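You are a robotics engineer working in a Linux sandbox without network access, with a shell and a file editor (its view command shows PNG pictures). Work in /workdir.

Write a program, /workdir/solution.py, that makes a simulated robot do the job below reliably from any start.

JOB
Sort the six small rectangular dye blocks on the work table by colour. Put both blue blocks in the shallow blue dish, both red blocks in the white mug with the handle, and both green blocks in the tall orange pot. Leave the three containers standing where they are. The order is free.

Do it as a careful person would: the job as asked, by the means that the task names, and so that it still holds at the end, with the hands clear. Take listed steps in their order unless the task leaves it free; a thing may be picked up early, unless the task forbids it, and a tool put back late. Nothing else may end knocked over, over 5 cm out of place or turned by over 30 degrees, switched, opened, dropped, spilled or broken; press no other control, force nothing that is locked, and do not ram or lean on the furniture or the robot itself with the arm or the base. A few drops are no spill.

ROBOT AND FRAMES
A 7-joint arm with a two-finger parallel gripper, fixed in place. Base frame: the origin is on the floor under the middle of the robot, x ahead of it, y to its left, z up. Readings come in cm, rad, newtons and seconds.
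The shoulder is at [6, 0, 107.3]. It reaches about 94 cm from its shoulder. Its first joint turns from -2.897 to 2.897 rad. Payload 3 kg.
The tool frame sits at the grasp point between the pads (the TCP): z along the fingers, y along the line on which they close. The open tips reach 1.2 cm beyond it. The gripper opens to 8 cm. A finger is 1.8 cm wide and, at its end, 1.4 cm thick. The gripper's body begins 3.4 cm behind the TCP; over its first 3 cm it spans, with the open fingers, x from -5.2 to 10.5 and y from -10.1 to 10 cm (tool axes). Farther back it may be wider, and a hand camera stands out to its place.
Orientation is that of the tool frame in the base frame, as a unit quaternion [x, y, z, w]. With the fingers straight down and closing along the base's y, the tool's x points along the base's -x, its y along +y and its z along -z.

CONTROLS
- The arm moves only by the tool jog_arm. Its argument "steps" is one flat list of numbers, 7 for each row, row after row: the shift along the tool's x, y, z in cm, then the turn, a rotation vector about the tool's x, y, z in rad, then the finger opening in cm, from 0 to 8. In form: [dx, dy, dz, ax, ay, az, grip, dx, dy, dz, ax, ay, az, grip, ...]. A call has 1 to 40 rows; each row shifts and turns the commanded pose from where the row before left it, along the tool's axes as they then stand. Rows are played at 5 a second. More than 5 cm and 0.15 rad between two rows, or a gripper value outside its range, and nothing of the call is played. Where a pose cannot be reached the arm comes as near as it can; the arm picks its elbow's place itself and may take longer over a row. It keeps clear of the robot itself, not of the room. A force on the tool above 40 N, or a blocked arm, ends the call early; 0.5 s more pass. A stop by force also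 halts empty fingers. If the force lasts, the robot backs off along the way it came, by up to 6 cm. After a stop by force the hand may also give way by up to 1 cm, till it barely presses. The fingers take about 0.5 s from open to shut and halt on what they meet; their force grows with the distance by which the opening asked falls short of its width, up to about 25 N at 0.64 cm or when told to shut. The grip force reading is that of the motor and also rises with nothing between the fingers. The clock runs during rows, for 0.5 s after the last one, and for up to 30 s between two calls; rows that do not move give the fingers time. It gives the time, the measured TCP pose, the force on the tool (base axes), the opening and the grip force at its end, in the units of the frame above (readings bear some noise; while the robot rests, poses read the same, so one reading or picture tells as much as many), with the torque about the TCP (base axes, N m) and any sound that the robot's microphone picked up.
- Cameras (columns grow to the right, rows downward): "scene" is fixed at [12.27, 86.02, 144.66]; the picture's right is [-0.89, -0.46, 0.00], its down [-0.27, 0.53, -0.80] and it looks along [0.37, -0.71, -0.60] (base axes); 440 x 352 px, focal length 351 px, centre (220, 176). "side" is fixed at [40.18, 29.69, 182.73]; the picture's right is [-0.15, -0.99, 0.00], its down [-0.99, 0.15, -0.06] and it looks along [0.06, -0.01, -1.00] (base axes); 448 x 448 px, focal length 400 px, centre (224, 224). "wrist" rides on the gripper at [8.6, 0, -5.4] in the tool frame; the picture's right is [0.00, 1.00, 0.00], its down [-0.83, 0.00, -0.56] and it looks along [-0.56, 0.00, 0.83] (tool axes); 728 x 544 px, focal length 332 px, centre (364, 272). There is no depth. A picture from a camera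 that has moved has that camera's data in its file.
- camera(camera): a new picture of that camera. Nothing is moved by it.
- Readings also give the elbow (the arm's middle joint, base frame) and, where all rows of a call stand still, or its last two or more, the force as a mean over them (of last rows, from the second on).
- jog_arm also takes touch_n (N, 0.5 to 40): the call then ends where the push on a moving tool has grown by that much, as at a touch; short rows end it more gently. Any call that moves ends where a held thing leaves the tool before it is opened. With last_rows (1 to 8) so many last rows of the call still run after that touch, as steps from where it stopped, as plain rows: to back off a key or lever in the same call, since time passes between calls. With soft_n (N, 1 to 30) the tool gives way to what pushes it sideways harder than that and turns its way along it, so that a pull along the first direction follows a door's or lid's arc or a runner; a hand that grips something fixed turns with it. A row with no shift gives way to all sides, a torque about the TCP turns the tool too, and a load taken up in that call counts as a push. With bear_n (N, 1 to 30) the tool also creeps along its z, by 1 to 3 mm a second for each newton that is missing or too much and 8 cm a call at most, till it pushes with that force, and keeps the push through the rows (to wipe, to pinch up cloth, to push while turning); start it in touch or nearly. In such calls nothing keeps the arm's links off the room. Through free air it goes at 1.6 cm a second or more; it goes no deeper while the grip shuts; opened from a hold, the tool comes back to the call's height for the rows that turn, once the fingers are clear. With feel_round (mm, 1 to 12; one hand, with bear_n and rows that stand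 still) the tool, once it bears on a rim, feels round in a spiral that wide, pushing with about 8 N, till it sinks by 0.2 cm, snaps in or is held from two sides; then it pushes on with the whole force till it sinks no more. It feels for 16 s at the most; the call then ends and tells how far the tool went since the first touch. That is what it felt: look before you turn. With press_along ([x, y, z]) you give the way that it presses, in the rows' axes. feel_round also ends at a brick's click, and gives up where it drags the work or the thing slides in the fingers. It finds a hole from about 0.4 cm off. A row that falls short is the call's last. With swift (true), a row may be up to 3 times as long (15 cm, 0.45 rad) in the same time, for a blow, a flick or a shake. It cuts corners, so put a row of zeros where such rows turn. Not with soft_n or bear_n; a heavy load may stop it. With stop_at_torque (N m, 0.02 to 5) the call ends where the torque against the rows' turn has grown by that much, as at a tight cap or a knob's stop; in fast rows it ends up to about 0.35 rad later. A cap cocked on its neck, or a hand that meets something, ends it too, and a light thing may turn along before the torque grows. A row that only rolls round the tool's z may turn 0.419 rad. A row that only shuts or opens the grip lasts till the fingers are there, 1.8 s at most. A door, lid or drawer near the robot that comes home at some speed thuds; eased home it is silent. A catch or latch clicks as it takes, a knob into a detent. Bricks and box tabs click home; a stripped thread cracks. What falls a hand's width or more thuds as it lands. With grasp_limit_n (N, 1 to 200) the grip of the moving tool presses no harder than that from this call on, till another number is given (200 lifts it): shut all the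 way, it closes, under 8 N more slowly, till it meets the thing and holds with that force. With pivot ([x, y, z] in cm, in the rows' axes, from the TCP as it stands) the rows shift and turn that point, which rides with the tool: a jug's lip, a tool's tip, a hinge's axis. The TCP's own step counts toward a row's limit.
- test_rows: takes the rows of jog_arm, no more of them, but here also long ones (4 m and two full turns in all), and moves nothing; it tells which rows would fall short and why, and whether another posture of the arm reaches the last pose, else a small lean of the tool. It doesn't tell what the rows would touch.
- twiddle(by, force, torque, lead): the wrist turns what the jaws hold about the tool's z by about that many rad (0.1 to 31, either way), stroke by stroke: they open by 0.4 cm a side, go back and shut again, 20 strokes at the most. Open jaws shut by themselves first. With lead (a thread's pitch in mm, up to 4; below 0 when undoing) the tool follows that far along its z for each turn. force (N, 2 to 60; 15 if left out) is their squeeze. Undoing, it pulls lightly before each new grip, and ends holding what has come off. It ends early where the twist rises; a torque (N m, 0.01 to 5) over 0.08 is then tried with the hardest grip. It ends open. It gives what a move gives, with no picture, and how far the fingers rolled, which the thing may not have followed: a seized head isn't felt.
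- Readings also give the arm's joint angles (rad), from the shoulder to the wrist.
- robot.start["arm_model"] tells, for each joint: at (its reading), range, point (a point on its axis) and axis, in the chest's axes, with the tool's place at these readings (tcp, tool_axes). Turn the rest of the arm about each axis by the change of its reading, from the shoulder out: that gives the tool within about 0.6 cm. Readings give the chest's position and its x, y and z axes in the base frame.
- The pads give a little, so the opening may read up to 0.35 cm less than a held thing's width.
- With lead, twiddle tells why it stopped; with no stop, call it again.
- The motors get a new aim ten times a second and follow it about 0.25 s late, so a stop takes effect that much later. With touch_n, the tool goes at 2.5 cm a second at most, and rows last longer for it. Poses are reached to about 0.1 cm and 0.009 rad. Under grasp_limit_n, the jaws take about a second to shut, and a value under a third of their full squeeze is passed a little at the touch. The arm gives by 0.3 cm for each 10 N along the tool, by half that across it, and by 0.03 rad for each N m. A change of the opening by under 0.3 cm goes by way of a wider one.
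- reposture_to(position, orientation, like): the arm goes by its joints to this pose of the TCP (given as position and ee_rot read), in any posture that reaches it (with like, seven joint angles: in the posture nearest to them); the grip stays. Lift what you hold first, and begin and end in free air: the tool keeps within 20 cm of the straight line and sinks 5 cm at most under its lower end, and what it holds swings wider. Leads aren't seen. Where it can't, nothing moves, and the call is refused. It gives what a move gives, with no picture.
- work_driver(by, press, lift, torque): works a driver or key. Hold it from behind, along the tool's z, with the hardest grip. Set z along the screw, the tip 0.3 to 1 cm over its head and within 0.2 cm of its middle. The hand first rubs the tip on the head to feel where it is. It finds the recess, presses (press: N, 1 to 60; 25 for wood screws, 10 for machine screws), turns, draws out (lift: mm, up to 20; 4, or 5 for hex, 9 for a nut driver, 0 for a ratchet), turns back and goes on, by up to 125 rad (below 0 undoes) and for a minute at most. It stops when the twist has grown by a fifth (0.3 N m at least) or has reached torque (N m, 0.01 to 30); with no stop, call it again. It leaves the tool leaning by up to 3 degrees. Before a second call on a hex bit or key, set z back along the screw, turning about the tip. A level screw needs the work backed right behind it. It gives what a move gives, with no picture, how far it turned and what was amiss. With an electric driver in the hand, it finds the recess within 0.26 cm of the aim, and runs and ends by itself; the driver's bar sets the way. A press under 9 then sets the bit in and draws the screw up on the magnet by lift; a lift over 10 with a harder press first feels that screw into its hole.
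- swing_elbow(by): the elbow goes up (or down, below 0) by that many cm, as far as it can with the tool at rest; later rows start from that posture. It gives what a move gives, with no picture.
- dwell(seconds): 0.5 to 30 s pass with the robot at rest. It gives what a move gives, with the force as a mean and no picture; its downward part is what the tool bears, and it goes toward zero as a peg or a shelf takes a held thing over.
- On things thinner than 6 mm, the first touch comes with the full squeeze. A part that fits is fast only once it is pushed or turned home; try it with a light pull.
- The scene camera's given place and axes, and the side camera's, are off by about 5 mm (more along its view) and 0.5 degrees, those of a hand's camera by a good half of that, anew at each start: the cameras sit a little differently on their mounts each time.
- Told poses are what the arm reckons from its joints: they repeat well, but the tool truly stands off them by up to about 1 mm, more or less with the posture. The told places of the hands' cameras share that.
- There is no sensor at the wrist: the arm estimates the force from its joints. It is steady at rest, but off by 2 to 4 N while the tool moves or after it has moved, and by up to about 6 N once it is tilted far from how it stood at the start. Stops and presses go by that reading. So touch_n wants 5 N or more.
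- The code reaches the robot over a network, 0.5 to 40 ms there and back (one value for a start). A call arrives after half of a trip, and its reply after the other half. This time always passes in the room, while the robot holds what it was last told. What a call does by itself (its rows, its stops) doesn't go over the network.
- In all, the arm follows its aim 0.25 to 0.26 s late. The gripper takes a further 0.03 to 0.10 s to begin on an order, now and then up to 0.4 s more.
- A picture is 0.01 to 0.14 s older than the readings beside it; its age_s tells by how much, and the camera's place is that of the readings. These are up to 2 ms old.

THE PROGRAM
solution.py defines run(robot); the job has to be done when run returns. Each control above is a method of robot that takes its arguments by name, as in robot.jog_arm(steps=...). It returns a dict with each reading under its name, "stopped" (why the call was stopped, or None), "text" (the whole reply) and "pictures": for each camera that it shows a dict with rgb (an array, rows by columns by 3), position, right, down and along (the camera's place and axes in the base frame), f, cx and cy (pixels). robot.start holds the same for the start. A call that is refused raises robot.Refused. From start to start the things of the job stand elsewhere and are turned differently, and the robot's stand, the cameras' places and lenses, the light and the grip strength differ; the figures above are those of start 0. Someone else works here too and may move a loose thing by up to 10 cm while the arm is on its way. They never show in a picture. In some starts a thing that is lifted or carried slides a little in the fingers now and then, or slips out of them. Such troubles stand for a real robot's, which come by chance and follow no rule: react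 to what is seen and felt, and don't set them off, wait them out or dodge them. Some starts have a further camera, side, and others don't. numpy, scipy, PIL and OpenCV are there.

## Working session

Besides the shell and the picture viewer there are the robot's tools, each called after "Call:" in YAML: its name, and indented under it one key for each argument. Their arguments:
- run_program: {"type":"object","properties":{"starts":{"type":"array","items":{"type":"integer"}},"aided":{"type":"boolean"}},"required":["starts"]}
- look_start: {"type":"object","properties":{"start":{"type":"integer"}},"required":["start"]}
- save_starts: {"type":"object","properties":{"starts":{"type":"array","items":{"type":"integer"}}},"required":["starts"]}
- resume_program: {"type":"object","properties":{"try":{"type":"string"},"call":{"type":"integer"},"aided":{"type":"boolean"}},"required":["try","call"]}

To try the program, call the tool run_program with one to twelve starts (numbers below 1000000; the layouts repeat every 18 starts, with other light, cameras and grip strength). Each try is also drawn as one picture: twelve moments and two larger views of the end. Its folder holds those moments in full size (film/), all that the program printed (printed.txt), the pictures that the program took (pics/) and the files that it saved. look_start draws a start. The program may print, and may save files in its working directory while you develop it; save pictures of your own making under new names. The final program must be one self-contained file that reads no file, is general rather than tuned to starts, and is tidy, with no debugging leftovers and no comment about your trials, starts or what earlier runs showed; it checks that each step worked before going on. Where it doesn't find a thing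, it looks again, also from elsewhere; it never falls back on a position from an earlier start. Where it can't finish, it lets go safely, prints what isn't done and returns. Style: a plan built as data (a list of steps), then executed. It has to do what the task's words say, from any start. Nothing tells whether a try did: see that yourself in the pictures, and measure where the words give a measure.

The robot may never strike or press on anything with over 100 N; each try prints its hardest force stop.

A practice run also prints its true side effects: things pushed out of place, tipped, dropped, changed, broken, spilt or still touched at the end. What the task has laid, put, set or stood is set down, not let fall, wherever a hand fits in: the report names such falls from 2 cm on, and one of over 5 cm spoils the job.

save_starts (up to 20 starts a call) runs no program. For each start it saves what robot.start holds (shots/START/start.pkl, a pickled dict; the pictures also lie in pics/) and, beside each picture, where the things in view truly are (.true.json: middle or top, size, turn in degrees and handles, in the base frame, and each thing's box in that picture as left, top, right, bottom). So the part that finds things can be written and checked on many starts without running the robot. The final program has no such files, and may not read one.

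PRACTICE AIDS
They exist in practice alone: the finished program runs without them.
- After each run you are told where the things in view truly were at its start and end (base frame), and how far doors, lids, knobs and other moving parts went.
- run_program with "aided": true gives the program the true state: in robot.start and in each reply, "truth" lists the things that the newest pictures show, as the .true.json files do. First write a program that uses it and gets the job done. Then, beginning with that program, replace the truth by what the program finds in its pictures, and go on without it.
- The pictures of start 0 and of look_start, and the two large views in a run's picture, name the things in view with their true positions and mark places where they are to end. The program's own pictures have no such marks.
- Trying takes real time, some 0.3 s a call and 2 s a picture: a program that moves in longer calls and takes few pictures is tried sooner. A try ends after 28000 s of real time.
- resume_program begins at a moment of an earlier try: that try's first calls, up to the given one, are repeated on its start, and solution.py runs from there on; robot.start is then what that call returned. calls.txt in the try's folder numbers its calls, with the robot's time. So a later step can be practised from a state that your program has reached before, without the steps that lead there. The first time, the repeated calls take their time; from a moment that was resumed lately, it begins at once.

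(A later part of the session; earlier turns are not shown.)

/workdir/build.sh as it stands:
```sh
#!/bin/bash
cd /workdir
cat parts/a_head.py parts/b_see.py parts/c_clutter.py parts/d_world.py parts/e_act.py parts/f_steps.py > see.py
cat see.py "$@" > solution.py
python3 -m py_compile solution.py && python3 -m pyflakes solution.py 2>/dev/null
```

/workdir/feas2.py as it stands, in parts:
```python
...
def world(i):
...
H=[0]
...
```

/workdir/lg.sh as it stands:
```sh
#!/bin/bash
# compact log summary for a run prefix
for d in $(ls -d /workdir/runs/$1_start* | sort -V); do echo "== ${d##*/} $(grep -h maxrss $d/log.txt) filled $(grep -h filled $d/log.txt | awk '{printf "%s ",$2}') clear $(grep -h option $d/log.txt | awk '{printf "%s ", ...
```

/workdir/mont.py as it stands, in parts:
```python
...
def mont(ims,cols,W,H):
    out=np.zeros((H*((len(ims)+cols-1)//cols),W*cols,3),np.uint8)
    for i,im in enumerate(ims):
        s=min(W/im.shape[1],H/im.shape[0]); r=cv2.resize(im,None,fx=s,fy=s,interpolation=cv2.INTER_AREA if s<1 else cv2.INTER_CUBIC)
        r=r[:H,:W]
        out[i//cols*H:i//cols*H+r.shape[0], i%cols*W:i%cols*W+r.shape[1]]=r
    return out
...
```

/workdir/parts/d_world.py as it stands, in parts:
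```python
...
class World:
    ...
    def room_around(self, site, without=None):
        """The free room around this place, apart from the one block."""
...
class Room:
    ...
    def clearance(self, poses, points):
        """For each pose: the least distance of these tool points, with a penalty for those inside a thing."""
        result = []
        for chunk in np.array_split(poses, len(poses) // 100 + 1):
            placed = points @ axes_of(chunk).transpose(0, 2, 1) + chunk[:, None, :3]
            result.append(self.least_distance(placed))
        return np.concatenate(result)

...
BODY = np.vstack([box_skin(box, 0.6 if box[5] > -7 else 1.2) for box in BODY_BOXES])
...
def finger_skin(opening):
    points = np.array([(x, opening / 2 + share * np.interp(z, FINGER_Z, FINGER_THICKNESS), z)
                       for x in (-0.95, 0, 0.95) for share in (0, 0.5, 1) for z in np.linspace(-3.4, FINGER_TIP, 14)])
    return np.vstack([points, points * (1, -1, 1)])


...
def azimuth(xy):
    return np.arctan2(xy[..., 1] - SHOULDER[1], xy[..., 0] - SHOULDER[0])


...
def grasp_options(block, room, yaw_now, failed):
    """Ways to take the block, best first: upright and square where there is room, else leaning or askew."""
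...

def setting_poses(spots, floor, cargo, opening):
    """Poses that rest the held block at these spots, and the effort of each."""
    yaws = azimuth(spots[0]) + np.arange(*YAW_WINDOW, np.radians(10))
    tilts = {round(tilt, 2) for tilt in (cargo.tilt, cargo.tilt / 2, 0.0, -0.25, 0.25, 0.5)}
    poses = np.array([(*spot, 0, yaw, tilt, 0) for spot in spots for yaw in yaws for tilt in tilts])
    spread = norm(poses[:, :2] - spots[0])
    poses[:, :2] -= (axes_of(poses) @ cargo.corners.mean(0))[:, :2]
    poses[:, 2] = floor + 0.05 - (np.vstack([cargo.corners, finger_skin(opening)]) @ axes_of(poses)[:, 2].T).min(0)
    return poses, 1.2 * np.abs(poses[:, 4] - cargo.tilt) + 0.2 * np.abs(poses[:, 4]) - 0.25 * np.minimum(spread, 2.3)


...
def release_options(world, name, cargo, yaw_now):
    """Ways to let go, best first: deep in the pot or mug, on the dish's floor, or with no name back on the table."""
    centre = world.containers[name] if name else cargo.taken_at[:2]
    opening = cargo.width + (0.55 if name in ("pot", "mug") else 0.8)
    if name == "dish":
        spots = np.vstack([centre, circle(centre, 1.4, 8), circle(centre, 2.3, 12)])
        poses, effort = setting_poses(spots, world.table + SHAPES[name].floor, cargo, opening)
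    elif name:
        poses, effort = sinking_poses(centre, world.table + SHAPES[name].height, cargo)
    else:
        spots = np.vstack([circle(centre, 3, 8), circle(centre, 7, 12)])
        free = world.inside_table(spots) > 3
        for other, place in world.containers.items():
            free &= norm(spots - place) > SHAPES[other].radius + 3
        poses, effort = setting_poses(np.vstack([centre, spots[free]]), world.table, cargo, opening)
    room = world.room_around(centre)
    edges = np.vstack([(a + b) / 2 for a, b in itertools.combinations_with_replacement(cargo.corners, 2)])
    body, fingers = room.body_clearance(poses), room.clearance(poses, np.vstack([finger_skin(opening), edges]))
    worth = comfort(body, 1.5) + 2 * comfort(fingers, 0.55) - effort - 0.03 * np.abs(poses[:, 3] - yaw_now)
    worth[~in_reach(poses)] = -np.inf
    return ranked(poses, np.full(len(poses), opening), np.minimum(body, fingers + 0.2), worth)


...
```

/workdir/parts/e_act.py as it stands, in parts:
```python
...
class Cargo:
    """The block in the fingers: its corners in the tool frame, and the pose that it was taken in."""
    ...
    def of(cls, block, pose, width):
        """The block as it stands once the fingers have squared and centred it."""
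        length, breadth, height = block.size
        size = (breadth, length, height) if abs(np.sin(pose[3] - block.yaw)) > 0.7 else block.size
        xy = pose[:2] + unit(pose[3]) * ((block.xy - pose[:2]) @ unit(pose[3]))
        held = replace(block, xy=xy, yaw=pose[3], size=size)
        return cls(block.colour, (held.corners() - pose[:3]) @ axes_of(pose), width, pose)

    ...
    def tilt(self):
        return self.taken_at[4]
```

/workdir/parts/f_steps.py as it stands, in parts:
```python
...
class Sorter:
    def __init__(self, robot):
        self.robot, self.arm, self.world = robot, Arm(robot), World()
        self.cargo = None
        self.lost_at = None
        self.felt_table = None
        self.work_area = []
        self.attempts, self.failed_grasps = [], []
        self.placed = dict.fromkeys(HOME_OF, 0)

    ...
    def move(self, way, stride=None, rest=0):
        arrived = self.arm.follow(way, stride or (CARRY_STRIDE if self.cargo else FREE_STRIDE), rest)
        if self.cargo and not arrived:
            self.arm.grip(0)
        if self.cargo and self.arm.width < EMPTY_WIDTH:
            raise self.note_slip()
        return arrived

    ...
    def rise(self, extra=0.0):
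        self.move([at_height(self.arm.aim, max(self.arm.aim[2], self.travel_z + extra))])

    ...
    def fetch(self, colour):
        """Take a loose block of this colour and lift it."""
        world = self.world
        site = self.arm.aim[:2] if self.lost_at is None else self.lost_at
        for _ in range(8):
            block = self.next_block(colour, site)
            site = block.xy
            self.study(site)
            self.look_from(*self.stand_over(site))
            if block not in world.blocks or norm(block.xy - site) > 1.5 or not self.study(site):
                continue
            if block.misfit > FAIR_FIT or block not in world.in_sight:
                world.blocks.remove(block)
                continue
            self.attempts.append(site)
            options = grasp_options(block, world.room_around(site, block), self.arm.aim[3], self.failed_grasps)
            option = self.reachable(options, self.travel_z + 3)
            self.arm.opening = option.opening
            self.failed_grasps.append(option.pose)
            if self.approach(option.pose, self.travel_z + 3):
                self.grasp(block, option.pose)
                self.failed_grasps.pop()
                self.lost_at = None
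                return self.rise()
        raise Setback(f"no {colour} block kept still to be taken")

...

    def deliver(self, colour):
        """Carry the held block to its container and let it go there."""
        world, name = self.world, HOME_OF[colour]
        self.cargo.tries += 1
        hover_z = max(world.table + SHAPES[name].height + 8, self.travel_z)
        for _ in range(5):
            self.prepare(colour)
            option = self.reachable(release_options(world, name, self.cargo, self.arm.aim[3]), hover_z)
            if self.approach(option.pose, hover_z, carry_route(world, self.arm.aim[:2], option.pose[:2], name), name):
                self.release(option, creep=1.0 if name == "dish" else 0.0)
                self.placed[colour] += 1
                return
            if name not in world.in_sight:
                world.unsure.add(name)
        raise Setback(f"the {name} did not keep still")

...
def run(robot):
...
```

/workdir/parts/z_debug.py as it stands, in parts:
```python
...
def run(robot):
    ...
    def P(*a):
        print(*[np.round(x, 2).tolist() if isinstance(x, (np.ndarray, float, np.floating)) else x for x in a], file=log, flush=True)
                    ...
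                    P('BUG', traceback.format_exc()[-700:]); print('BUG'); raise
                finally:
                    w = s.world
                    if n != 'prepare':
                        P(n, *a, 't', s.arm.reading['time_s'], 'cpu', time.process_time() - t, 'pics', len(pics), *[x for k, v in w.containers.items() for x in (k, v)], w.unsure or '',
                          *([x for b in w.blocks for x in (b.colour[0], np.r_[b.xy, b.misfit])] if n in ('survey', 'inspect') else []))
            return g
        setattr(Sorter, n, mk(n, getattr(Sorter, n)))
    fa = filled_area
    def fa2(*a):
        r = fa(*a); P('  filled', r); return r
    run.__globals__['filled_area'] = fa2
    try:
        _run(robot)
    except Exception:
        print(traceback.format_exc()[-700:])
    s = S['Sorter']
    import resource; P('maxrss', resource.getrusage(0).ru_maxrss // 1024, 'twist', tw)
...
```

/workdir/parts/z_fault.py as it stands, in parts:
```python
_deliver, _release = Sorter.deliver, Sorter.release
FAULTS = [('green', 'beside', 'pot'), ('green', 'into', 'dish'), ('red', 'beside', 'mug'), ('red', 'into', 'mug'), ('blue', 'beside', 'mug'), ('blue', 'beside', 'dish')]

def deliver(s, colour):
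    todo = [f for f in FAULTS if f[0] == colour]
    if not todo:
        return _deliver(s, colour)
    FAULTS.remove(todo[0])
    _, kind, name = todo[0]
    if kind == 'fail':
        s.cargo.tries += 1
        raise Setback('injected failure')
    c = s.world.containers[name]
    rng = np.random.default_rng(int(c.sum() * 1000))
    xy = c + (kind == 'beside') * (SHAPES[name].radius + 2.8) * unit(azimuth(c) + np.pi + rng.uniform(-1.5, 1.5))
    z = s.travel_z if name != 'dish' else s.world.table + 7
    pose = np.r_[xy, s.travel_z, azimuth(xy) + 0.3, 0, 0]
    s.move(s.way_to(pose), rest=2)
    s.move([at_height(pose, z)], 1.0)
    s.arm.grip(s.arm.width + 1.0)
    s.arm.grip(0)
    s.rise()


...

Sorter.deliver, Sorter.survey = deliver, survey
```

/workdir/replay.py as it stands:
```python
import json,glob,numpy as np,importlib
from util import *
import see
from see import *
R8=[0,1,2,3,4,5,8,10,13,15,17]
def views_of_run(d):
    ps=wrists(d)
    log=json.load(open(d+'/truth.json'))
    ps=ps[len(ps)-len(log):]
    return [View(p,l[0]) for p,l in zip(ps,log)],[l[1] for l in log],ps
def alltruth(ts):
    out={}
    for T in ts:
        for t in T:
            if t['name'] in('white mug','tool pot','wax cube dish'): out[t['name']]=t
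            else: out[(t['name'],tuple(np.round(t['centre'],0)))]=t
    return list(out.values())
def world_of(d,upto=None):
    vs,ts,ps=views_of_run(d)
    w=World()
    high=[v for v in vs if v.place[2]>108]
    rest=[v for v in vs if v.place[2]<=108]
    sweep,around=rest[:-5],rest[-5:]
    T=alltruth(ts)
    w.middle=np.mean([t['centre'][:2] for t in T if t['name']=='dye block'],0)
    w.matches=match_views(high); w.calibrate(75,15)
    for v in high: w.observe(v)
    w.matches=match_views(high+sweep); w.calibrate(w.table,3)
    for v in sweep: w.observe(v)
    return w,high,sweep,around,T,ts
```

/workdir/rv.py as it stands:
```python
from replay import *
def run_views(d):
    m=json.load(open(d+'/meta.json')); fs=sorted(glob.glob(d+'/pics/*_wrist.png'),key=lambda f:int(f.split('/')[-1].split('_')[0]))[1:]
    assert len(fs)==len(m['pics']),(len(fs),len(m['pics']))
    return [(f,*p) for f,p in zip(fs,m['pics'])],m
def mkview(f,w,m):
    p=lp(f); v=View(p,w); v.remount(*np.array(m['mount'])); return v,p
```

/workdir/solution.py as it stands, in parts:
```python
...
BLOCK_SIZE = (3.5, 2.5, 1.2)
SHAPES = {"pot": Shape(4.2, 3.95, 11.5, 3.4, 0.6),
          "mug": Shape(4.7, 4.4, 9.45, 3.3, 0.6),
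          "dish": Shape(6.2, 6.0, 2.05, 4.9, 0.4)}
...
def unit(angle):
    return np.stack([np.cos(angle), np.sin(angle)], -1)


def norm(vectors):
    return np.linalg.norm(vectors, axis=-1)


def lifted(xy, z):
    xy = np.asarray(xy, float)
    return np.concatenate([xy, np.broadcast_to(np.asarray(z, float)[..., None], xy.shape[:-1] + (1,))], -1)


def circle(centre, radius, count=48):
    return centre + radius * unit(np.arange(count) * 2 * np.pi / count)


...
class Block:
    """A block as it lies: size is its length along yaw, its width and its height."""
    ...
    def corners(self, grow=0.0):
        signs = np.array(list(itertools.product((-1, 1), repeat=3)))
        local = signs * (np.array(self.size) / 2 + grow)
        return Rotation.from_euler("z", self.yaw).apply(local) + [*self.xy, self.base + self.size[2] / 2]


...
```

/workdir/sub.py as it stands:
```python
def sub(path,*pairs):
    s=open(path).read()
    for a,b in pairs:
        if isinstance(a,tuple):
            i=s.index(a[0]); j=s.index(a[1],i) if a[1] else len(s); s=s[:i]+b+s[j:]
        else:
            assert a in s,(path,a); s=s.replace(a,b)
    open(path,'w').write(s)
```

View /workdir/v/a.png

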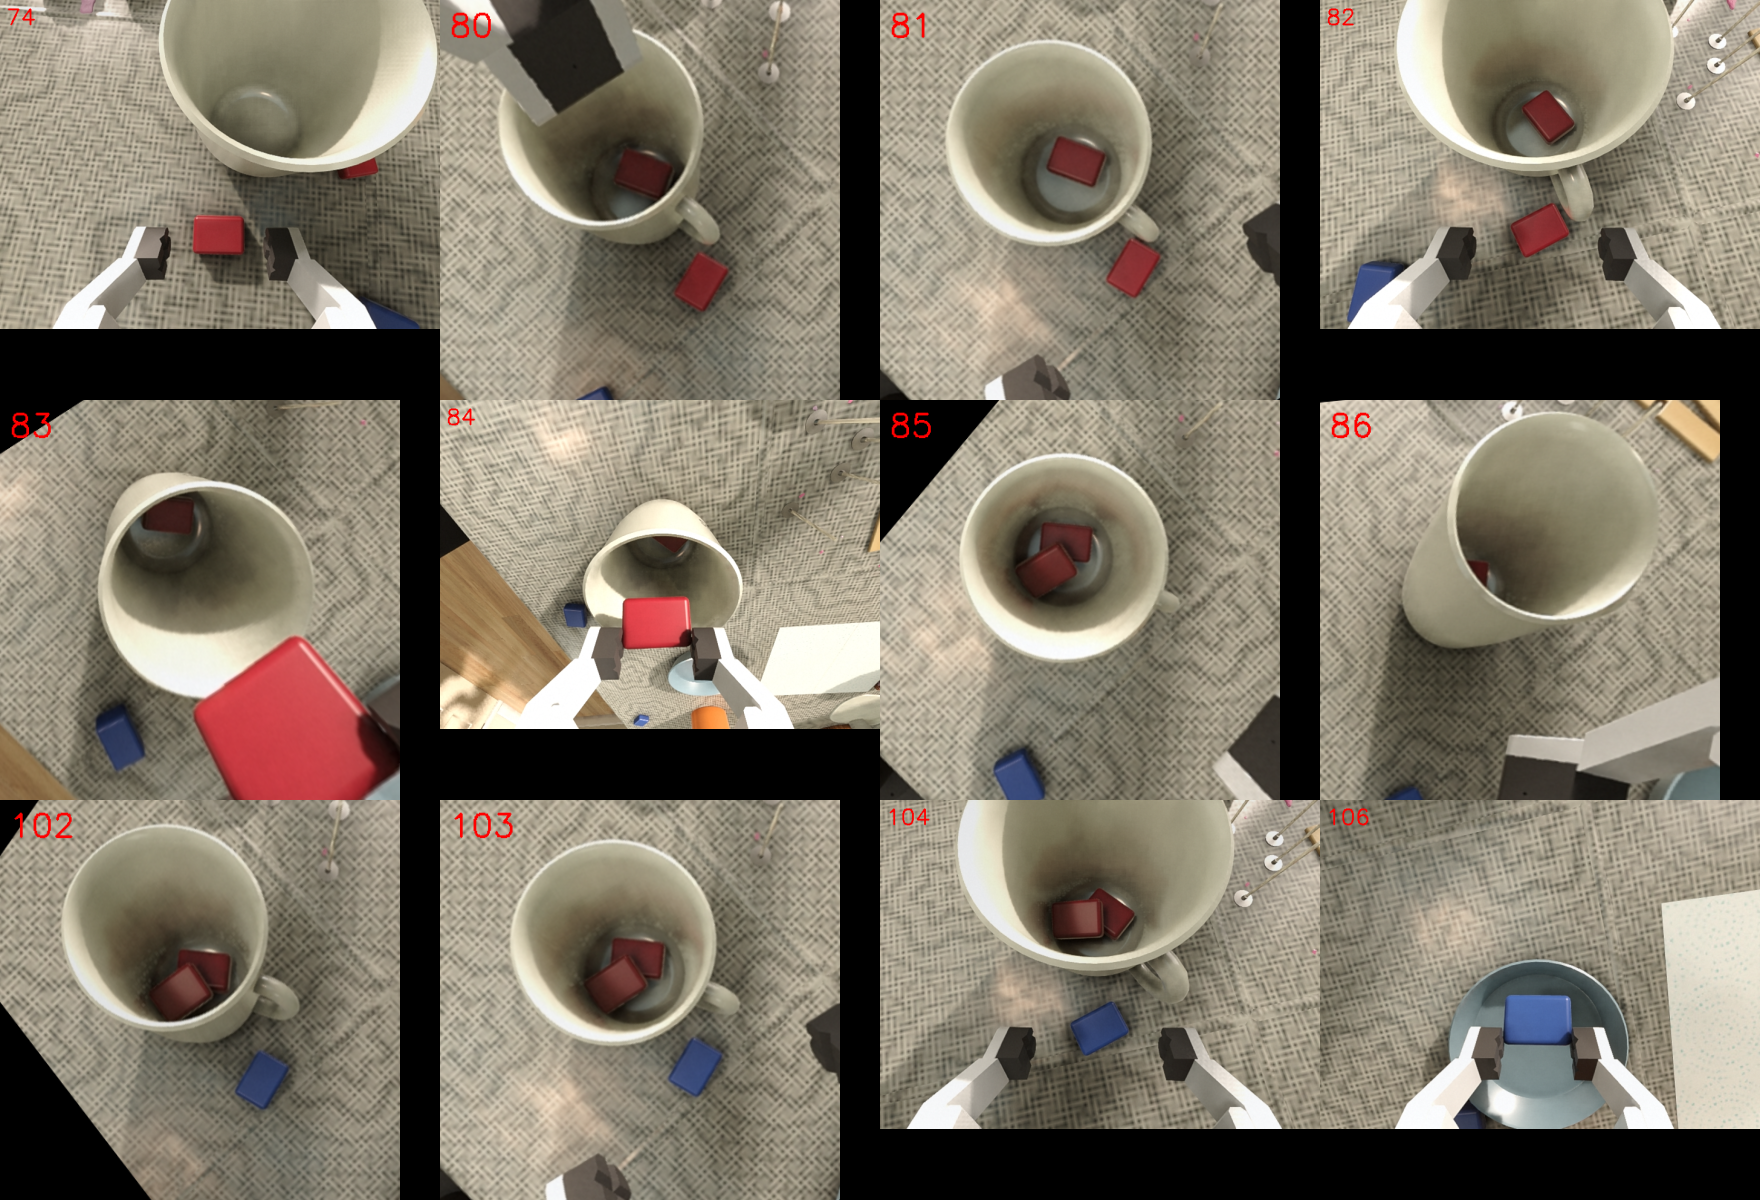

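```bash
cd /workdir && python3 - <<'E'
from sub import sub
sub('parts/d_world.py',
("""def setting_poses(""",'''def way_out(room, cargo):
    """Where to draw a grasped block before lifting it, so that it catches on no handle or flaring wall."""
    shifts = np.arange(0, 2.5, 0.6)[:, None, None] * circle(0, 1.0, 12)
    poses = cargo.taken_at + np.pad(lifted(shifts.reshape(-1, 2), 0.4), ((0, 0), (0, 3)))
    clearances = room.clearance(poses, np.vstack([cargo.skin(cargo.width), BODY])).reshape(shifts.shape[:2])
    no_tighter = np.minimum.accumulate(clearances) >= clearances[0]
    return poses[np.argmax(np.where(no_tighter, np.minimum(clearances, 1.0) - 0.15 * norm(shifts), -np.inf))]


def setting_poses('''),
("""(np.vstack([cargo.corners, finger_skin(opening)]) @ axes""","""(cargo.skin(opening) @ axes"""),
("""    edges = np.vstack([(a + b) / 2 for a, b in itertools.combinations_with_replacement(cargo.corners, 2)])
""",""),
("np.vstack([finger_skin(opening), edges])","cargo.skin(opening)"))
sub('parts/e_act.py',
("""        return self.taken_at[4]
""",'''        return self.taken_at[4]

    def skin(self, opening):
        """Points on the block and on the fingers, opened so far."""
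        lines = [np.linspace(a, b, 5) for a, b in itertools.combinations(self.corners, 2)]
        return np.vstack([*lines, finger_skin(opening)])
'''))
sub('parts/f_steps.py',
("""            options = grasp_options(block, world.room_around(site, block), self.arm.aim[3], self.failed_grasps)
""","""            room = world.room_around(site, block)
            options = grasp_options(block, room, self.arm.aim[3], self.failed_grasps)
"""),
("""                self.lost_at = None
                return self.rise()
""","""                self.lift(room)
                return
"""),
("""    def deliver(self""",'''    def lift(self, room):
        """Draw the grasped block clear of its neighbours and raise it."""
        self.lost_at = None
        self.move([way_out(room, self.cargo)], stride=0.6)
        self.rise()
        self.cargo.width = self.arm.width

    def deliver(self'''))
sub('parts/z_debug.py',
("""    fa = filled_area
""","""    wo = way_out
    def wo2(room, cargo):
        r = wo(room, cargo)
        if norm(r[:2] - cargo.taken_at[:2]) > 0.1: P('  way_out changed ', r[:2] - cargo.taken_at[:2])
        return r
    run.__globals__['way_out'] = wo2
    fa = filled_area
"""))
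sub('parts/z_fault.py',
("    xy = c + (kind == 'beside') * (SHAPES[name].radius + 2.8) * unit(azimuth(c) + np.pi + rng.uniform(-1.5, 1.5))","    xy = c + (kind == 'beside') * (SHAPES[name].radius + 2.4) * unit(azimuth(c) + np.pi + rng.uniform(-1.7, 1.7))"),
("int(c.sum() * 1000)","abs(int(c.sum() * 1000))"),
(("FAULTS = ","\n\ndef deliver"),"""FAULTS = [('green', 'beside', 'pot'), ('green', 'beside', 'dish'), ('red', 'beside', 'mug'), ('red', 'beside', 'pot'), ('blue', 'beside', 'mug'), ('blue', 'beside', 'mug')]
"""),
("Sorter.deliver, Sorter.survey = deliver, survey","Sorter.deliver = deliver"))
E
./build.sh parts/z_fault.py parts/z_debug.py; cp solution.py sol_fault2.py; cat > t14.py <<'E'
from feas2 import *
np.set_printoptions(precision=2,suppress=True)
w,h=world(4); H[0]=h
for xy,yaw in (((51.12,40.5),58.5),((39.61,42.55),139.5),((55.9,16.6),123),((79.8,10.2),0),((66.5,23.2),0)):
    b=Block('red',np.array(xy),np.radians(yaw),BLOCK_SIZE,76.,.05); w.blocks=[b]
    room=w.room_around(b.xy,b); o=[x for x in grasp_options(b,room,0.5,[]) if x.clearance>=.15]
    if not o: print('none'); continue
    o=o[0]; c=Cargo.of(b,o.pose,2.45); c.width=np.ptp(c.corners[:,1])
    print(o.pose,o.clearance,way_out(room,c)-o.pose)
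E
python3 t14.py
```

```text
[51.52 39.9  77.71 -0.99  0.79 -0.  ] 0.7 [ 0.9  -1.56  0.4   0.    0.    0.  ]
[39.16 42.03 77.72  4.01  0.7   0.  ] 1.299038052558899 [0.  0.  0.4 0.  0.  0. ]
[55.9  16.6  77.4  -0.99  0.   -0.  ] 2.9368350505828857 [0.  0.  0.4 0.  0.  0. ]
[79.8   9.57 77.71 -1.57  0.52 -0.  ] 0.25 [0.  0.  0.4 0.  0.  0. ]
[66.5  22.92 77.6   1.57  0.26  0.  ] 0.9071067690849304 [ 0.  -1.2  0.4  0.   0.   0. ]
```

```bash
cd /workdir && python3 - <<'E'
from sub import sub
sub('parts/d_world.py',
(("    clearances = room.clearance(poses, np.vstack([cargo.skin","\n\ndef setting_poses"),"""    held, body = (room.clearance(poses, points).reshape(shifts.shape[:2]) for points in (cargo.skin(cargo.width), BODY))
    free = np.logical_and.accumulate((held >= held[0]) & (body >= body[0].clip(max=0.7)))
    return poses[np.argmax(np.where(free, held.clip(max=1.0) - 0.15 * norm(shifts), -np.inf))]
"""))
E
./build.sh parts/z_fault.py parts/z_debug.py; python3 t14.py
```

```text
[51.52 39.9  77.71 -0.99  0.79 -0.  ] 0.7 [ 0.9  -1.56  0.4   0.    0.    0.  ]
[39.16 42.03 77.72  4.01  0.7   0.  ] 1.299038052558899 [0.  0.  0.4 0.  0.  0. ]
[55.9  16.6  77.4  -0.99  0.   -0.  ] 2.9368350505828857 [0.  0.  0.4 0.  0.  0. ]
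[79.8   9.57 77.71 -1.57  0.52 -0.  ] 0.25 [-0.3  -0.52  0.4   0.    0.    0.  ]
[66.5  22.92 77.6   1.57  0.26  0.  ] 0.9071067690849304 [ 0.  -1.2  0.4  0.   0.   0. ]
```

Call:
run_program:
  starts: [4,5,9,12,15,17]
  aided: true

```text
start 4: the program ran to its end; ended at 859 s after 535 calls; force stops 0; side effects: none; picture: runs/019_start4/film.png
truly, at the start (base frame, cm): dye block middle [39.7, 42.6, 76.6], turned -41.0 degrees; white mug middle [47.8, 46.1, 80.7], turned -39.0 degrees; dye block middle [55.9, 16.6, 76.6], turned -58.0 degrees; dye block middle [44.1, 31.3, 76.6], turned -63.0 degrees; wax cube dish middle [66.5, 30.4, 77.1], turned -35.0 degrees; dye block middle [68.7, 5.5, 76.6], turned 97.0 degrees; dye block middle [51.8, 30.5, 76.6], turned 18.0 degrees; tool pot middle [79.8, 15.8, 81.8], turned -39.0 degrees; dye block middle [38.4, 55.4, 76.6], turned -83.0 degrees
truly, at the end (base frame, cm): dye block middle [84.0, 10.7, 76.6], turned -156.0 degrees; white mug middle [47.9, 47.0, 80.7], turned -45.0 degrees; dye block middle [46.6, 47.3, 77.2], turned -127.0 degrees; dye block middle [64.5, 30.6, 77.0], turned -159.0 degrees; wax cube dish middle [66.5, 30.4, 77.1], turned -35.0 degrees; dye block middle [68.4, 29.3, 77.0], turned 81.0 degrees; dye block middle [73.7, 18.4, 76.6], turned -58.0 degrees; tool pot middle [79.8, 15.8, 81.8], turned -39.0 degrees; dye block middle [79.8, 15.8, 77.2], turned -104.0 degrees; stain remover spray trigger middle [111.6, 0.7, 94.0], turned to -0.0 degrees (shut 0.0, open 20.0); scouring sponge middle [104.6, 9.9, 77.6]; stain remover spray middle [114.6, 1.5, 87.2], turned 15.0 degrees; paper towel middle [83.7, 42.2, 76.0], its own corners [[68.9, 43.8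, 76.0], [82.1, 27.4, 76.0], [98.4, 40.6, 76.0], [85.3, 57.0, 76.0]], 100% lying open
truly, parts that move: stain remover spray trigger turns from 0 (shut) to 20 (open) degrees: -0 at the start, -0 to -0 on the way, -0 at the end
Setback in deliver: the green block slipped out of the fingers
Setback in deliver: the green block slipped out of the fingers
Setback in fetch: the hand has no room there
Setback in deliver: the red block slipped out of the fingers
Setback in deliver: the red block slipped out of the fingers
Setback in fetch: the hand has no room there
Setback in deliver: the blue block slipped out of the fingers
Setback in deliver: the blue block slipped out of the fingers
Setback in fetch: the hand has no room there
Setback in fetch: the hand has no room there
Setback in fetch: the hand has no room there
Setback in fetch: the hand has no room there
Setback in fetch: the hand has no room there
Setback in fetch: the hand has no room there
Setback in fetch: the hand has no room there
Setback in fetch: the hand has no room there
Setback in inspect: a block is still lying outside its container
Setback in inspect: a block is still lying outside its container
Setback in inspect: a block is still lying outside its container
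Setback in inspect: a block is still lying outside its container
Not done: 1 green block(s) not known to be in the pot
Not done: 1 red block(s) not known to be in the mug

start 5: the program ran to its end; ended at 780 s after 471 calls; force stops 0; side effects: dye block was dropped, not set down; dye block was let fall 13 cm into its place; picture: runs/019_start5/film.png
truly, at the start (base frame, cm): dye block middle [34.3, 39.9, 76.6], turned -31.0 degrees; white mug middle [42.2, 47.7, 80.7], turned -134.0 degrees; dye block middle [63.1, 19.9, 76.6], turned 74.0 degrees; dye block middle [51.4, 40.0, 76.6], turned 151.0 degrees; wax cube dish middle [59.1, 32.4, 77.1], turned 149.0 degrees; dye block middle [69.6, 4.9, 76.6], turned -101.0 degrees; dye block middle [54.0, 20.1, 76.6], turned -124.0 degrees; tool pot middle [72.1, 23.8, 81.8], turned -50.0 degrees; dye block middle [23.8, 42.4, 76.6], turned -90.0 degrees; tabbed wick middle [52.3, 51.8, 79.0], turned -45.0 degrees; tabbed wick middle [48.3, 57.1, 79.0], turned -45.0 degrees; tabbed wick middle [53.1, 56.1, 79.0], turned -45.0 degrees
truly, at the end (base frame, cm): dye block middle [43.7, 48.3, 78.4], turned -12.0 degrees; white mug middle [42.2, 47.7, 80.7], turned -134.0 degrees; dye block middle [43.0, 48.5, 77.2], turned -14.0 degrees; dye block middle [40.0, 42.1, 76.6], turned 55.0 degrees; wax cube dish middle [59.1, 32.5, 77.1], turned 148.0 degrees; dye block middle [56.5, 34.1, 77.0], turned -133.0 degrees; dye block middle [71.8, 23.9, 78.4], turned -167.0 degrees; tool pot middle [72.2, 23.9, 81.8], turned -50.0 degrees; dye block middle [71.9, 23.9, 77.2], turned -118.0 degrees; stain remover spray trigger middle [108.1, -2.9, 94.0], turned to -0.0 degrees (shut 0.0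, open 20.0); scouring sponge middle [101.1, 6.4, 77.6]; stain remover spray middle [111.0, -2.1, 87.2], turned 15.0 degrees; paper towel middle [80.1, 38.7, 76.0], its own corners [[65.4, 40.2, 76.0], [78.6, 23.9, 76.0], [94.9, 37.1, 76.0], [81.7, 53.4, 76.0]], 100% lying open; small dosing cup middle [107.4, 28.1, 78.2], turned -105.0 degrees; silicone mat middle [104.3, 33.4, 76.1], turned -105.0 degrees; round cork trivet middle [112.6, 20.2, 76.5], turned -105.0 degrees
truly, parts that move: stain remover spray trigger turns from 0 (shut) to 20 (open) degrees: -0 at the start, -0 to -0 on the way, -0 at the end
Setback in deliver: the green block slipped out of the fingers
Setback in deliver: the green block slipped out of the fingers
Setback in fetch: the green block slipped out of the fingers
Setback in deliver: the red block slipped out of the fingers
Setback in deliver: the red block slipped out of the fingers
Setback in deliver: the blue block slipped out of the fingers
Setback in deliver: the blue block slipped out of the fingers
Setback in fetch: the hand has no room there
Setback in fetch: the hand has no room there
Setback in fetch: the hand has no room there
Setback in fetch: the hand has no room there
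Setback in fetch: the hand has no room there
Setback in inspect: a block is still lying outside its container
Setback in inspect: a block is still lying outside its container
Setback in inspect: a block is still lying outside its container
Setback in inspect: a block is still lying outside its container
Not done: 1 blue block(s) not known to be in the dish

start 9: the program ran to its end; ended at 771 s after 485 calls; force stops 0; side effects: none; picture: runs/019_start9/film.png
truly, at the start (base frame, cm): dye block middle [32.1, 42.9, 76.6], turned 146.0 degrees; white mug middle [51.2, 48.7, 80.7], turned 143.0 degrees; dye block middle [55.8, 19.5, 76.6], turned 151.0 degrees; dye block middle [44.0, 41.3, 76.6], turned 83.0 degrees; wax cube dish middle [63.3, 30.6, 77.1], turned -27.0 degrees; dye block middle [73.4, 13.0, 76.6], turned 136.0 degrees; dye block middle [48.4, 30.2, 76.6], turned -48.0 degrees; tool pot middle [77.8, 22.7, 81.8], turned -45.0 degrees; dye block middle [32.4, 52.3, 76.6], turned -88.0 degrees
truly, at the end (base frame, cm): dye block middle [78.5, 16.0, 76.6], turned 30.0 degrees; white mug middle [51.2, 48.7, 80.7], turned 143.0 degrees; dye block middle [51.7, 48.0, 77.2], turned -2.0 degrees; dye block middle [65.5, 29.4, 77.0], turned -17.0 degrees; wax cube dish middle [63.3, 30.6, 77.1], turned -27.0 degrees; dye block middle [62.2, 32.5, 77.0], turned 33.0 degrees; dye block middle [71.3, 23.8, 76.6], turned -143.0 degrees; tool pot middle [77.8, 22.7, 81.8], turned -45.0 degrees; dye block middle [77.7, 22.7, 77.2], turned -128.0 degrees; scouring sponge middle [104.6, 9.9, 77.6]; stain remover spray trigger middle [111.6, 0.7, 94.0], turned to -0.0 degrees (shut 0.0, open 20.0); paper towel middle [83.7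, 42.2, 76.0], its own corners [[68.9, 43.8, 76.0], [82.1, 27.4, 76.0], [98.4, 40.6, 76.0], [85.3, 57.0, 76.0]], 100% lying open; stain remover spray middle [114.6, 1.5, 87.2], turned 15.0 degrees; small dosing cup middle [110.9, 31.7, 78.2], turned -105.0 degrees; silicone mat middle [107.8, 37.0, 76.1], turned -105.0 degrees; bamboo skewer middle [96.3, 53.6, 87.0], turned -105.0 degrees
truly, parts that move: wax scale tare button slides from 0 (shut) to 2 (open) mm: -0 at the start, -0 to -0 on the way, -0 at the end; stain remover spray trigger turns from 0 (shut) to 20 (open) degrees: -0 at the start, -0 to -0 on the way, -0 at the end
Setback in deliver: the green block slipped out of the fingers
Setback in deliver: the green block slipped out of the fingers
Setback in fetch: the hand has no room there
Setback in deliver: the red block slipped out of the fingers
Setback in deliver: the red block slipped out of the fingers
Setback in fetch: the hand has no room there
Setback in deliver: the blue block slipped out of the fingers
Setback in deliver: the blue block slipped out of the fingers
Setback in fetch: the hand has no room there
Setback in fetch: the hand has no room there
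Setback in fetch: the hand has no room there
Setback in fetch: the hand has no room there
Setback in fetch: the hand has no room there
Setback in fetch: the hand has no room there
Setback in fetch: the hand has no room there
Setback in fetch: the hand has no room there
Setback in inspect: a block is still lying outside its container
Setback in inspect: a block is still lying outside its container
Setback in inspect: a block is still lying outside its container
Setback in inspect: a block is still lying outside its container
Not done: 1 green block(s) not known to be in the pot
Not done: 1 red block(s) not known to be in the mug

start 12: the program ran to its end; ended at 801 s after 499 calls; force stops 0; side effects: none; picture: runs/019_start12/film.png
truly, at the start (base frame, cm): dye block middle [38.6, 42.3, 76.6], turned -114.0 degrees; white mug middle [51.6, 41.7, 80.7], turned -135.0 degrees; dye block middle [73.3, 24.1, 76.6], turned -176.0 degrees; dye block middle [43.4, 33.2, 76.6], turned 106.0 degrees; wax cube dish middle [66.5, 31.1, 77.1], turned -45.0 degrees; dye block middle [73.2, 5.4, 76.6], turned 92.0 degrees; dye block middle [56.8, 23.3, 76.6], turned -102.0 degrees; tool pot middle [82.3, 16.5, 81.8], turned 168.0 degrees; dye block middle [38.7, 49.2, 76.6], turned -52.0 degrees
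truly, at the end (base frame, cm): dye block middle [52.5, 42.4, 77.2], turned -103.0 degrees; white mug middle [51.6, 41.7, 80.7], turned -135.0 degrees; dye block middle [82.4, 24.1, 77.2], turned -146.0 degrees; dye block middle [65.3, 33.1, 77.0], turned 140.0 degrees; wax cube dish middle [66.5, 31.1, 77.1], turned -45.0 degrees; dye block middle [67.2, 29.5, 77.0], turned 40.0 degrees; dye block middle [81.4, 10.0, 76.6], turned -155.0 degrees; tool pot middle [82.3, 16.5, 81.8], turned 168.0 degrees; dye block middle [82.4, 16.6, 77.2], turned 45.0 degrees; scouring sponge middle [108.2, 6.4, 77.6]; stain remover spray trigger middle [115.1, -2.9, 94.0], turned to -0.0 degrees (shut 0.0, open 20.0); paper towel middle [87.2, 38.6, 76.0], its own corners [[72.5, 40.2, 76.0], [85.6, 23.9, 76.0], [102.0, 37.0, 76.0], [88.8, 53.4, 76.0]], 100% lying open; stain remover spray middle [118.1, -2.1, 87.2], turned 15.0 degrees; small dosing cup middle [114.4, 28.1, 78.2], turned -105.0 degrees; silicone mat middle [111.4, 33.4, 76.1], turned -105.0 degrees
truly, parts that move: stain remover spray trigger turns from 0 (shut) to 20 (open) degrees: -0 at the start, -0 to -0 on the way, -0 at the end
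Setback in deliver: the green block slipped out of the fingers
Setback in deliver: the green block slipped out of the fingers
Setback in fetch: the hand has no room there
Setback in deliver: the red block slipped out of the fingers
Setback in deliver: the red block slipped out of the fingers
Setback in fetch: the hand has no room there
Setback in deliver: the blue block slipped out of the fingers
Setback in deliver: the blue block slipped out of the fingers
Setback in fetch: the hand has no room there
Setback in fetch: the hand has no room there
Setback in fetch: the hand has no room there
Setback in fetch: the hand has no room there
Setback in fetch: the hand has no room there
Setback in fetch: the hand has no room there
Setback in fetch: the hand has no room there
Setback in fetch: the hand has no room there
Setback in inspect: a block is still lying outside its container
Setback in inspect: a block is still lying outside its container
Setback in inspect: a block is still lying outside its container
Setback in inspect: a block is still lying outside its container
Not done: 1 green block(s) not known to be in the pot
Not done: 1 red block(s) not known to be in the mug

start 15: the program ran to its end; ended at 2215 s after 1448 calls; force stops 0; side effects: tool pot tipped; tool pot was pushed out of place; picture: runs/019_start15/film.png
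truly, at the start (base frame, cm): dye block middle [72.0, 6.6, 76.6], turned 177.0 degrees; white mug middle [69.0, -2.2, 80.7], turned -90.0 degrees; dye block middle [59.4, -24.7, 76.6], turned -155.0 degrees; dye block middle [61.0, 2.7, 76.6], turned -164.0 degrees; wax cube dish middle [69.0, -20.0, 77.1], turned -90.0 degrees; dye block middle [60.8, -31.4, 76.6], turned -81.0 degrees; dye block middle [54.6, -11.3, 76.6], turned 81.0 degrees; tool pot middle [52.5, -44.7, 81.8], turned 119.0 degrees; dye block middle [62.5, 10.5, 76.6], turned -68.0 degrees
truly, at the end (base frame, cm): dye block middle [72.0, 6.6, 76.6], turned 177.0 degrees; white mug middle [69.0, -2.2, 80.7], turned -90.0 degrees; dye block middle [59.4, -24.7, 76.6], turned -155.0 degrees; dye block middle [61.0, 2.7, 76.6], turned -164.0 degrees; wax cube dish middle [69.0, -20.0, 77.1], turned -90.0 degrees; dye block middle [60.8, -31.4, 76.6], turned -81.0 degrees; dye block middle [54.3, -43.3, 76.6], turned -25.0 degrees; tool pot middle [56.9, -58.8, 79.9], turned -163.0 degrees; dye block middle [55.4, -55.1, 78.0], turned 28.0 degrees; stain remover spray trigger middle [79.3, -78.5, 94.0], turned to -0.0 degrees (shut 0.0, open 20.0); scouring sponge middle [81.0, -67.0, 77.6]; stain remover spray middle [82.0, -80.0, 87.2], turned -30.0 degrees
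truly, parts that move: stain remover spray trigger turns from 0 (shut) to 20 (open) degrees: -0 at the start, -0 to -0 on the way, -0 at the end; wax scale tare button slides from 0 (shut) to 2 (open) mm: -0 at the start, -0 to -0 on the way, -0 at the end
Setback in deliver: the green block slipped out of the fingers
Setback in deliver: the green block slipped out of the fingers
Setback in confirm: the pot was not found
Setback in fetch: the pot was not found
Setback in fetch: the pot was not found
Setback in fetch: the pot was not found
Setback in prepare: the pot was not found
Setback in prepare: the pot was not found
Setback in prepare: the pot was not found
Setback in prepare: the pot was not found
Setback in prepare: the pot was not found
Setback in prepare: the pot was not found
Setback in fetch: the pot was not found
Setback in fetch: the pot was not found
Setback in fetch: the pot was not found
Setback in prepare: the pot was not found
Setback in prepare: the pot was not found
Setback in prepare: the pot was not found
Setback in prepare: the pot was not found
Setback in fetch: the pot was not found
Setback in prepare: the pot was not found
Setback in inspect: a block is still lying outside its container
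Setback in inspect: a block is still lying outside its container
Setback in inspect: a block is still lying outside its container
Setback in inspect: a block is still lying outside its container
Not done: 1 green block(s) not known to be in the pot
Not done: 2 red block(s) not known to be in the mug
Not done: 2 blue block(s) not known to be in the dish

start 17: the program ran to its end; ended at 795 s after 493 calls; force stops 0; side effects: dye block was dropped, not set down; dye block was dropped, not set down; dye block was let fall 14 cm into its place; dye block was let fall 13 cm into its place; picture: runs/019_start17/film.png
truly, at the start (base frame, cm): dye block middle [46.0, 56.1, 76.6], turned -124.0 degrees; white mug middle [58.5, 47.7, 80.7], turned 43.0 degrees; dye block middle [68.2, 26.0, 76.6], turned 4.0 degrees; dye block middle [40.2, 36.8, 76.6], turned -73.0 degrees; wax cube dish middle [62.9, 34.6, 77.1], turned -45.0 degrees; dye block middle [65.0, 10.3, 76.6], turned -16.0 degrees; dye block middle [46.9, 26.0, 76.6], turned 158.0 degrees; tool pot middle [75.2, 11.6, 81.8], turned -137.0 degrees; dye block middle [36.6, 50.3, 76.6], turned 133.0 degrees
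truly, at the end (base frame, cm): dye block middle [77.2, 5.8, 76.6], turned 21.0 degrees; white mug middle [58.5, 47.7, 80.7], turned 43.0 degrees; dye block middle [57.2, 47.4, 77.2], turned 176.0 degrees; dye block middle [52.9, 52.2, 76.6], turned -115.0 degrees; wax cube dish middle [62.9, 34.6, 77.1], turned -45.0 degrees; dye block middle [55.1, 40.1, 76.6], turned 60.0 degrees; dye block middle [75.3, 12.2, 77.2], turned 41.0 degrees; tool pot middle [75.2, 11.8, 81.8], turned -137.0 degrees; dye block middle [74.2, 9.9, 78.3], turned 122.0 degrees; stain remover spray trigger middle [111.6, 0.6, 94.0], turned to -0.0 degrees (shut 0.0, open 20.0); scouring sponge middle [104.7, 9.9, 77.6]; stain remover spray middle [114.6, 1.4, 87.2], turned 15.0 degrees
truly, parts that move: stain remover spray trigger turns from 0 (shut) to 20 (open) degrees: -0 at the start, -0 to -0 on the way, -0 at the end
Setback in deliver: the green block slipped out of the fingers
Setback in deliver: the green block slipped out of the fingers
Setback in fetch: the hand has no room there
Setback in deliver: the red block slipped out of the fingers
Setback in deliver: the red block slipped out of the fingers
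Setback in fetch: the hand has no room there
Setback in deliver: the blue block slipped out of the fingers
Setback in deliver: the blue block slipped out of the fingers
Setback in fetch: the hand has no room there
Setback in fetch: the hand has no room there
Setback in fetch: the hand has no room there
Setback in fetch: the hand has no room there
Setback in fetch: the hand has no room there
Setback in fetch: the hand has no room there
Setback in fetch: the hand has no room there
Setback in fetch: the hand has no room there
Setback in fetch: the hand has no room there
Setback in inspect: a block is still lying outside its container
Setback in inspect: a block is still lying outside its container
Setback in inspect: a block is still lying outside its container
Setback in inspect: a block is still lying outside its container
Not done: 1 red block(s) not known to be in the mug
Not done: 2 blue block(s) not known to be in the dish
```

```bash
cd /workdir && ./lg.sh 019 | sed -e 's/the force on the tool changed.*as[ked]* \[/[/' | grep -v "slipped out"
```

```text
== 019_start4 maxrss 373 twist [2.471, 10] filled 9.25 7.79 7.88 16.32  clear 2.44 1.5 0.91 0.7 2.89 0.91 0.45 0.76 0.76 2.37 3.09 0.95 0.76 0.94 0.81 
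  follow failed stopped in row 13: [51.73, 30.61, 77.23, 1.88, 0.0, 0.0] goal [51.75, 30.54, 76.74, 1.88, 0.0, 0.0] w 4.81 [1.4, -0.9, 1.2]
  way_out changed  [0.0, 0.6]
SETBACK the hand has no room there
  way_out changed  [-0.9, 1.56]
  approach: changed set() ['dish', 'mug'] z 93.42
  untwist failed? [0.86, 0.459, 0.009, 1.384, -0.007, 1.6, 0.005]
SETBACK the hand has no room there
  way_out changed  [-0.3, 0.52]
  way_out changed  [-1.56, -0.9]
  follow failed stopped in row 11: [63.45, 30.19, 79.43, 3.51, 0.5, -0.0] goal [63.37, 30.2, 78.87, 3.5, 0.5, 0.0] w 2.41 [0.8, 0.3, 1.0]
SETBACK the hand has no room there
SETBACK the hand has no room there
SETBACK the hand has no room there
SETBACK the hand has no room there
SETBACK the hand has no room there
SETBACK the hand has no room there
SETBACK the hand has no room there
SETBACK the hand has no room there
SETBACK a block is still lying outside its container
SETBACK a block is still lying outside its container
SETBACK a block is still lying outside its container
SETBACK a block is still lying outside its container
== 019_start5 maxrss 389 twist [2.094, 4] filled 8.87 7.8 10.29 12.14 8.68  clear 3.59 3.0 0.45 0.55 0.25 0.55 1.74 1.82 0.76 0.25 0.76 1.77 7.2 0.25 0.81 1.06 0.81 
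  follow failed stopped in row 14: [54.0, 20.13, 77.2, 0.96, -0.0, 0.0] goal [54.01, 20.13, 76.64, 0.97, 0.0, 0.0] w 3.78 [-0.2, -1.7, 0.5]
  way_out changed  [0.52, 0.3]
  follow failed stopped in row 6: the held thing left the tool; the commanded pose is  [65.55, 19.58, 90.12, 3.34, 0.79, 0.0] goal [65.53, 19.6, 90.95, 3.34, 0.79, 0.0] w 0.0 [-1.8, -3.5, 2.4]
  untwist failed? [0.801, -0.237, -0.447, 2.459, -0.257, 0.613, -2.794]
  way_out changed  [-1.8, 0.0]
  way_out changed  [-0.6, 1.04]
SETBACK the hand has no room there
  way_out changed  [0.6, -1.04]
  way_out changed  [0.6, 0.0]
SETBACK the hand has no room there
SETBACK the hand has no room there
SETBACK the hand has no room there
SETBACK the hand has no room there
SETBACK a block is still lying outside its container
SETBACK a block is still lying outside its container
SETBACK a block is still lying outside its container
SETBACK a block is still lying outside its container
== 019_start9 maxrss 361 twist [0.813, 6] filled 10.83 7.72 8.37 16.54  clear 2.95 2.75 6.13 1.66 0.76 2.75 4.76 0.76 0.76 1.95 2.14 1.77 0.81 1.1 0.81 
  follow failed stopped in row 11: [48.44, 30.24, 77.22, 2.28, 0.0, -0.0] goal [48.44, 30.22, 76.5, 2.28, 0.0, 0.0] w 3.8 [-0.9, -1.1, 2.0]
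  approach: changed set() [('green', 29.8, 60.8), ('red', 32.1, 42.9)] z 81.43
  way_out changed  [-0.6, 0.0]
SETBACK the hand has no room there
  way_out changed  [0.52, -0.3]
SETBACK the hand has no room there
  way_out changed  [-0.3, -0.52]
SETBACK the hand has no room there
SETBACK the hand has no room there
SETBACK the hand has no room there
SETBACK the hand has no room there
SETBACK the hand has no room there
SETBACK the hand has no room there
SETBACK the hand has no room there
SETBACK the hand has no room there
SETBACK a block is still lying outside its container
SETBACK a block is still lying outside its container
SETBACK a block is still lying outside its container
SETBACK a block is still lying outside its container
== 019_start12 maxrss 392 twist [0.707, 11] filled 8.14 8.34 16.39 10.65  clear 2.93 1.75 2.56 1.03 3.0 0.91 2.3 0.76 2.02 1.95 0.56 0.76 1.06 0.76 1.32 0.76 
  follow failed stopped in row 11: [56.93, 23.09, 77.24, 1.39, 0.0, -0.0] goal [56.85, 23.11, 76.56, 1.39, 0.0, 0.0] w 3.71 [-1.3, -0.5, 3.1]
  approach: changed set() [('red', 38.7, 42.2), ('green', 38.8, 49.1)] z 81.51
SETBACK the hand has no room there
  approach: changed set() [('red', 45.0, 39.5), ('red', 42.8, 50.3), ('green', 58.9, 27.3)] z 81.32
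  way_out changed  [-0.6, 1.04]
SETBACK the hand has no room there
  way_out changed  [-0.3, -0.52]
  way_out changed  [-0.52, 0.3]
  way_out changed  [-1.2, 0.0]
SETBACK the hand has no room there
SETBACK the hand has no room there
SETBACK the hand has no room there
SETBACK the hand has no room there
SETBACK the hand has no room there
SETBACK the hand has no room there
SETBACK the hand has no room there
SETBACK the hand has no room there
SETBACK a block is still lying outside its container
SETBACK a block is still lying outside its container
SETBACK a block is still lying outside its container
SETBACK a block is still lying outside its container
== 019_start15 maxrss 345 twist [0.843, 33] filled  clear 2.66 3.02 1.23 0.45 
  follow failed stopped in row 11: [54.63, -11.43, 77.25, 1.41, 0.0, -0.0] goal [54.58, -11.38, 76.54, 1.41, 0.0, 0.0] w 3.81 [0.0, 0.0, 1.9]
  way_out changed  [0.6, 0.0]
SETBACK the pot was not found
SETBACK the pot was not found
SETBACK the pot was not found
SETBACK the pot was not found
SETBACK the pot was not found
SETBACK the pot was not found
SETBACK the pot was not found
SETBACK the pot was not found
SETBACK the pot was not found
SETBACK the pot was not found
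SETBACK the pot was not found
SETBACK the pot was not found
SETBACK the pot was not found
SETBACK the pot was not found
SETBACK the pot was not found
SETBACK the pot was not found
SETBACK the pot was not found
SETBACK the pot was not found
SETBACK the pot was not found
SETBACK a block is still lying outside its container
SETBACK a block is still lying outside its container
SETBACK a block is still lying outside its container
SETBACK a block is still lying outside its container
== 019_start17 maxrss 385 twist [0.574, 3] filled 5.76 7.68 12.66  clear 5.06 2.75 3.5 0.45 0.45 2.22 2.0 1.17 0.76 1.75 4.51 0.25 0.76 
  approach: changed set() [('green', 36.6, 50.4), ('green', 54.6, 23.5)] z 81.4
  follow failed stopped in row 12: [54.74, 23.42, 77.24, 2.75, 0.0, -0.0] goal [54.75, 23.38, 76.64, 2.75, 0.0, 0.0] w 3.79 [-0.6, -2.2, 0.6]
  way_out changed  [-2.08, -1.2]
SETBACK the hand has no room there
  way_out changed  [-0.3, 0.52]
SETBACK the hand has no room there
SETBACK the hand has no room there
  way_out changed  [-0.6, 0.0]
SETBACK the hand has no room there
SETBACK the hand has no room there
SETBACK the hand has no room there
SETBACK the hand has no room there
SETBACK the hand has no room there
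SETBACK the hand has no room there
SETBACK the hand has no room there
SETBACK the hand has no room there
SETBACK a block is still lying outside its container
SETBACK a block is still lying outside its container
SETBACK a block is still lying outside its container
SETBACK a block is still lying outside its container
```

```bash
cd /workdir && sed -e 's/ mug \[.*pot/ pot/' -e 's/the force on the tool changed.*as[ked]* \[/[/' runs/019_start15/log.txt | cut -c1-170 | sed -n 1,22p; python3 - <<'E'
from rv import *
P,m=run_views('runs/019_start15')
ims=[]
ks=[k for k,p in enumerate(P) if p[2]][:2]
print(ks)
for k in range(ks[0]-4,ks[0]+4):
    im=cv2.imread(P[k][0]); cv2.putText(im,str(k),(10,40),0,1.2,(0,0,255),2); ims.append(im)
cv2.imwrite('v/a.png',mont(ims,4,440,330))
E
```

```text
overview t 10.8 cpu 1.69 pics 4 pot [52.24, -44.72] 
survey t 42.4 cpu 4.12 pics 16 pot [52.89, -49.77]  r [71.99, 6.51, 0.03] g [54.57, -11.39, 0.05] g [62.47, 10.39, 0.04] b [60.96, 2.6, 0.06] r [59.33, -24.75, 0.03] b [6
  option [54.58, -11.38, 77.24, 1.41, 0.0, 0.0] open 3.75 clear 2.66
  follow failed stopped in row 11: [54.63, -11.43, 77.25, 1.41, 0.0, -0.0] goal [54.58, -11.38, 76.54, 1.41, 0.0, 0.0] w 3.81 [0.0, 0.0, 1.9]
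  grasp green [54.6, -11.36] 81.0 misfit 0.04 w 2.4 z 77.37 table 76.0
fetch green t 83.8 cpu 3.66 pics 24 pot [52.89, -49.77] 
SETBACK the green block slipped out of the fingers
deliver green t 91.8 cpu 0.01 pics 24 pot [52.89, -49.77] 
  option [62.47, 10.45, 77.4, -1.18, 0.0, -0.0] open 3.75 clear 3.02
  grasp green [62.45, 10.46] 112.5 misfit 0.04 w 2.4 z 77.39 table 76.0
fetch green t 132.5 cpu 3.65 pics 32 pot [52.89, -49.77] 
SETBACK the green block slipped out of the fingers
deliver green t 142.0 cpu 0.01 pics 32 pot [52.89, -49.77] 
  option [71.77, -12.33, 77.71, -1.88, 0.52, -0.0] open 6.0 clear 1.23
  grasp green [71.83, -12.17] 6.0 misfit 0.04 w 4.08 z 77.72 table 76.0
  way_out changed  [0.6, 0.0]
fetch green t 186.5 cpu 4.16 pics 41 pot [52.89, -49.77] 
  option [52.85, -49.45, 88.0, -1.44, -0.2, 0.0] open 4.63 clear 0.45
deliver green t 204.9 cpu 1.31 pics 43 pot [52.89, -49.76] 
SETBACK the pot was not found
confirm green t 299.9 cpu 7.07 pics 75 pot'}
SETBACK the pot was not found
[41, 42]
```

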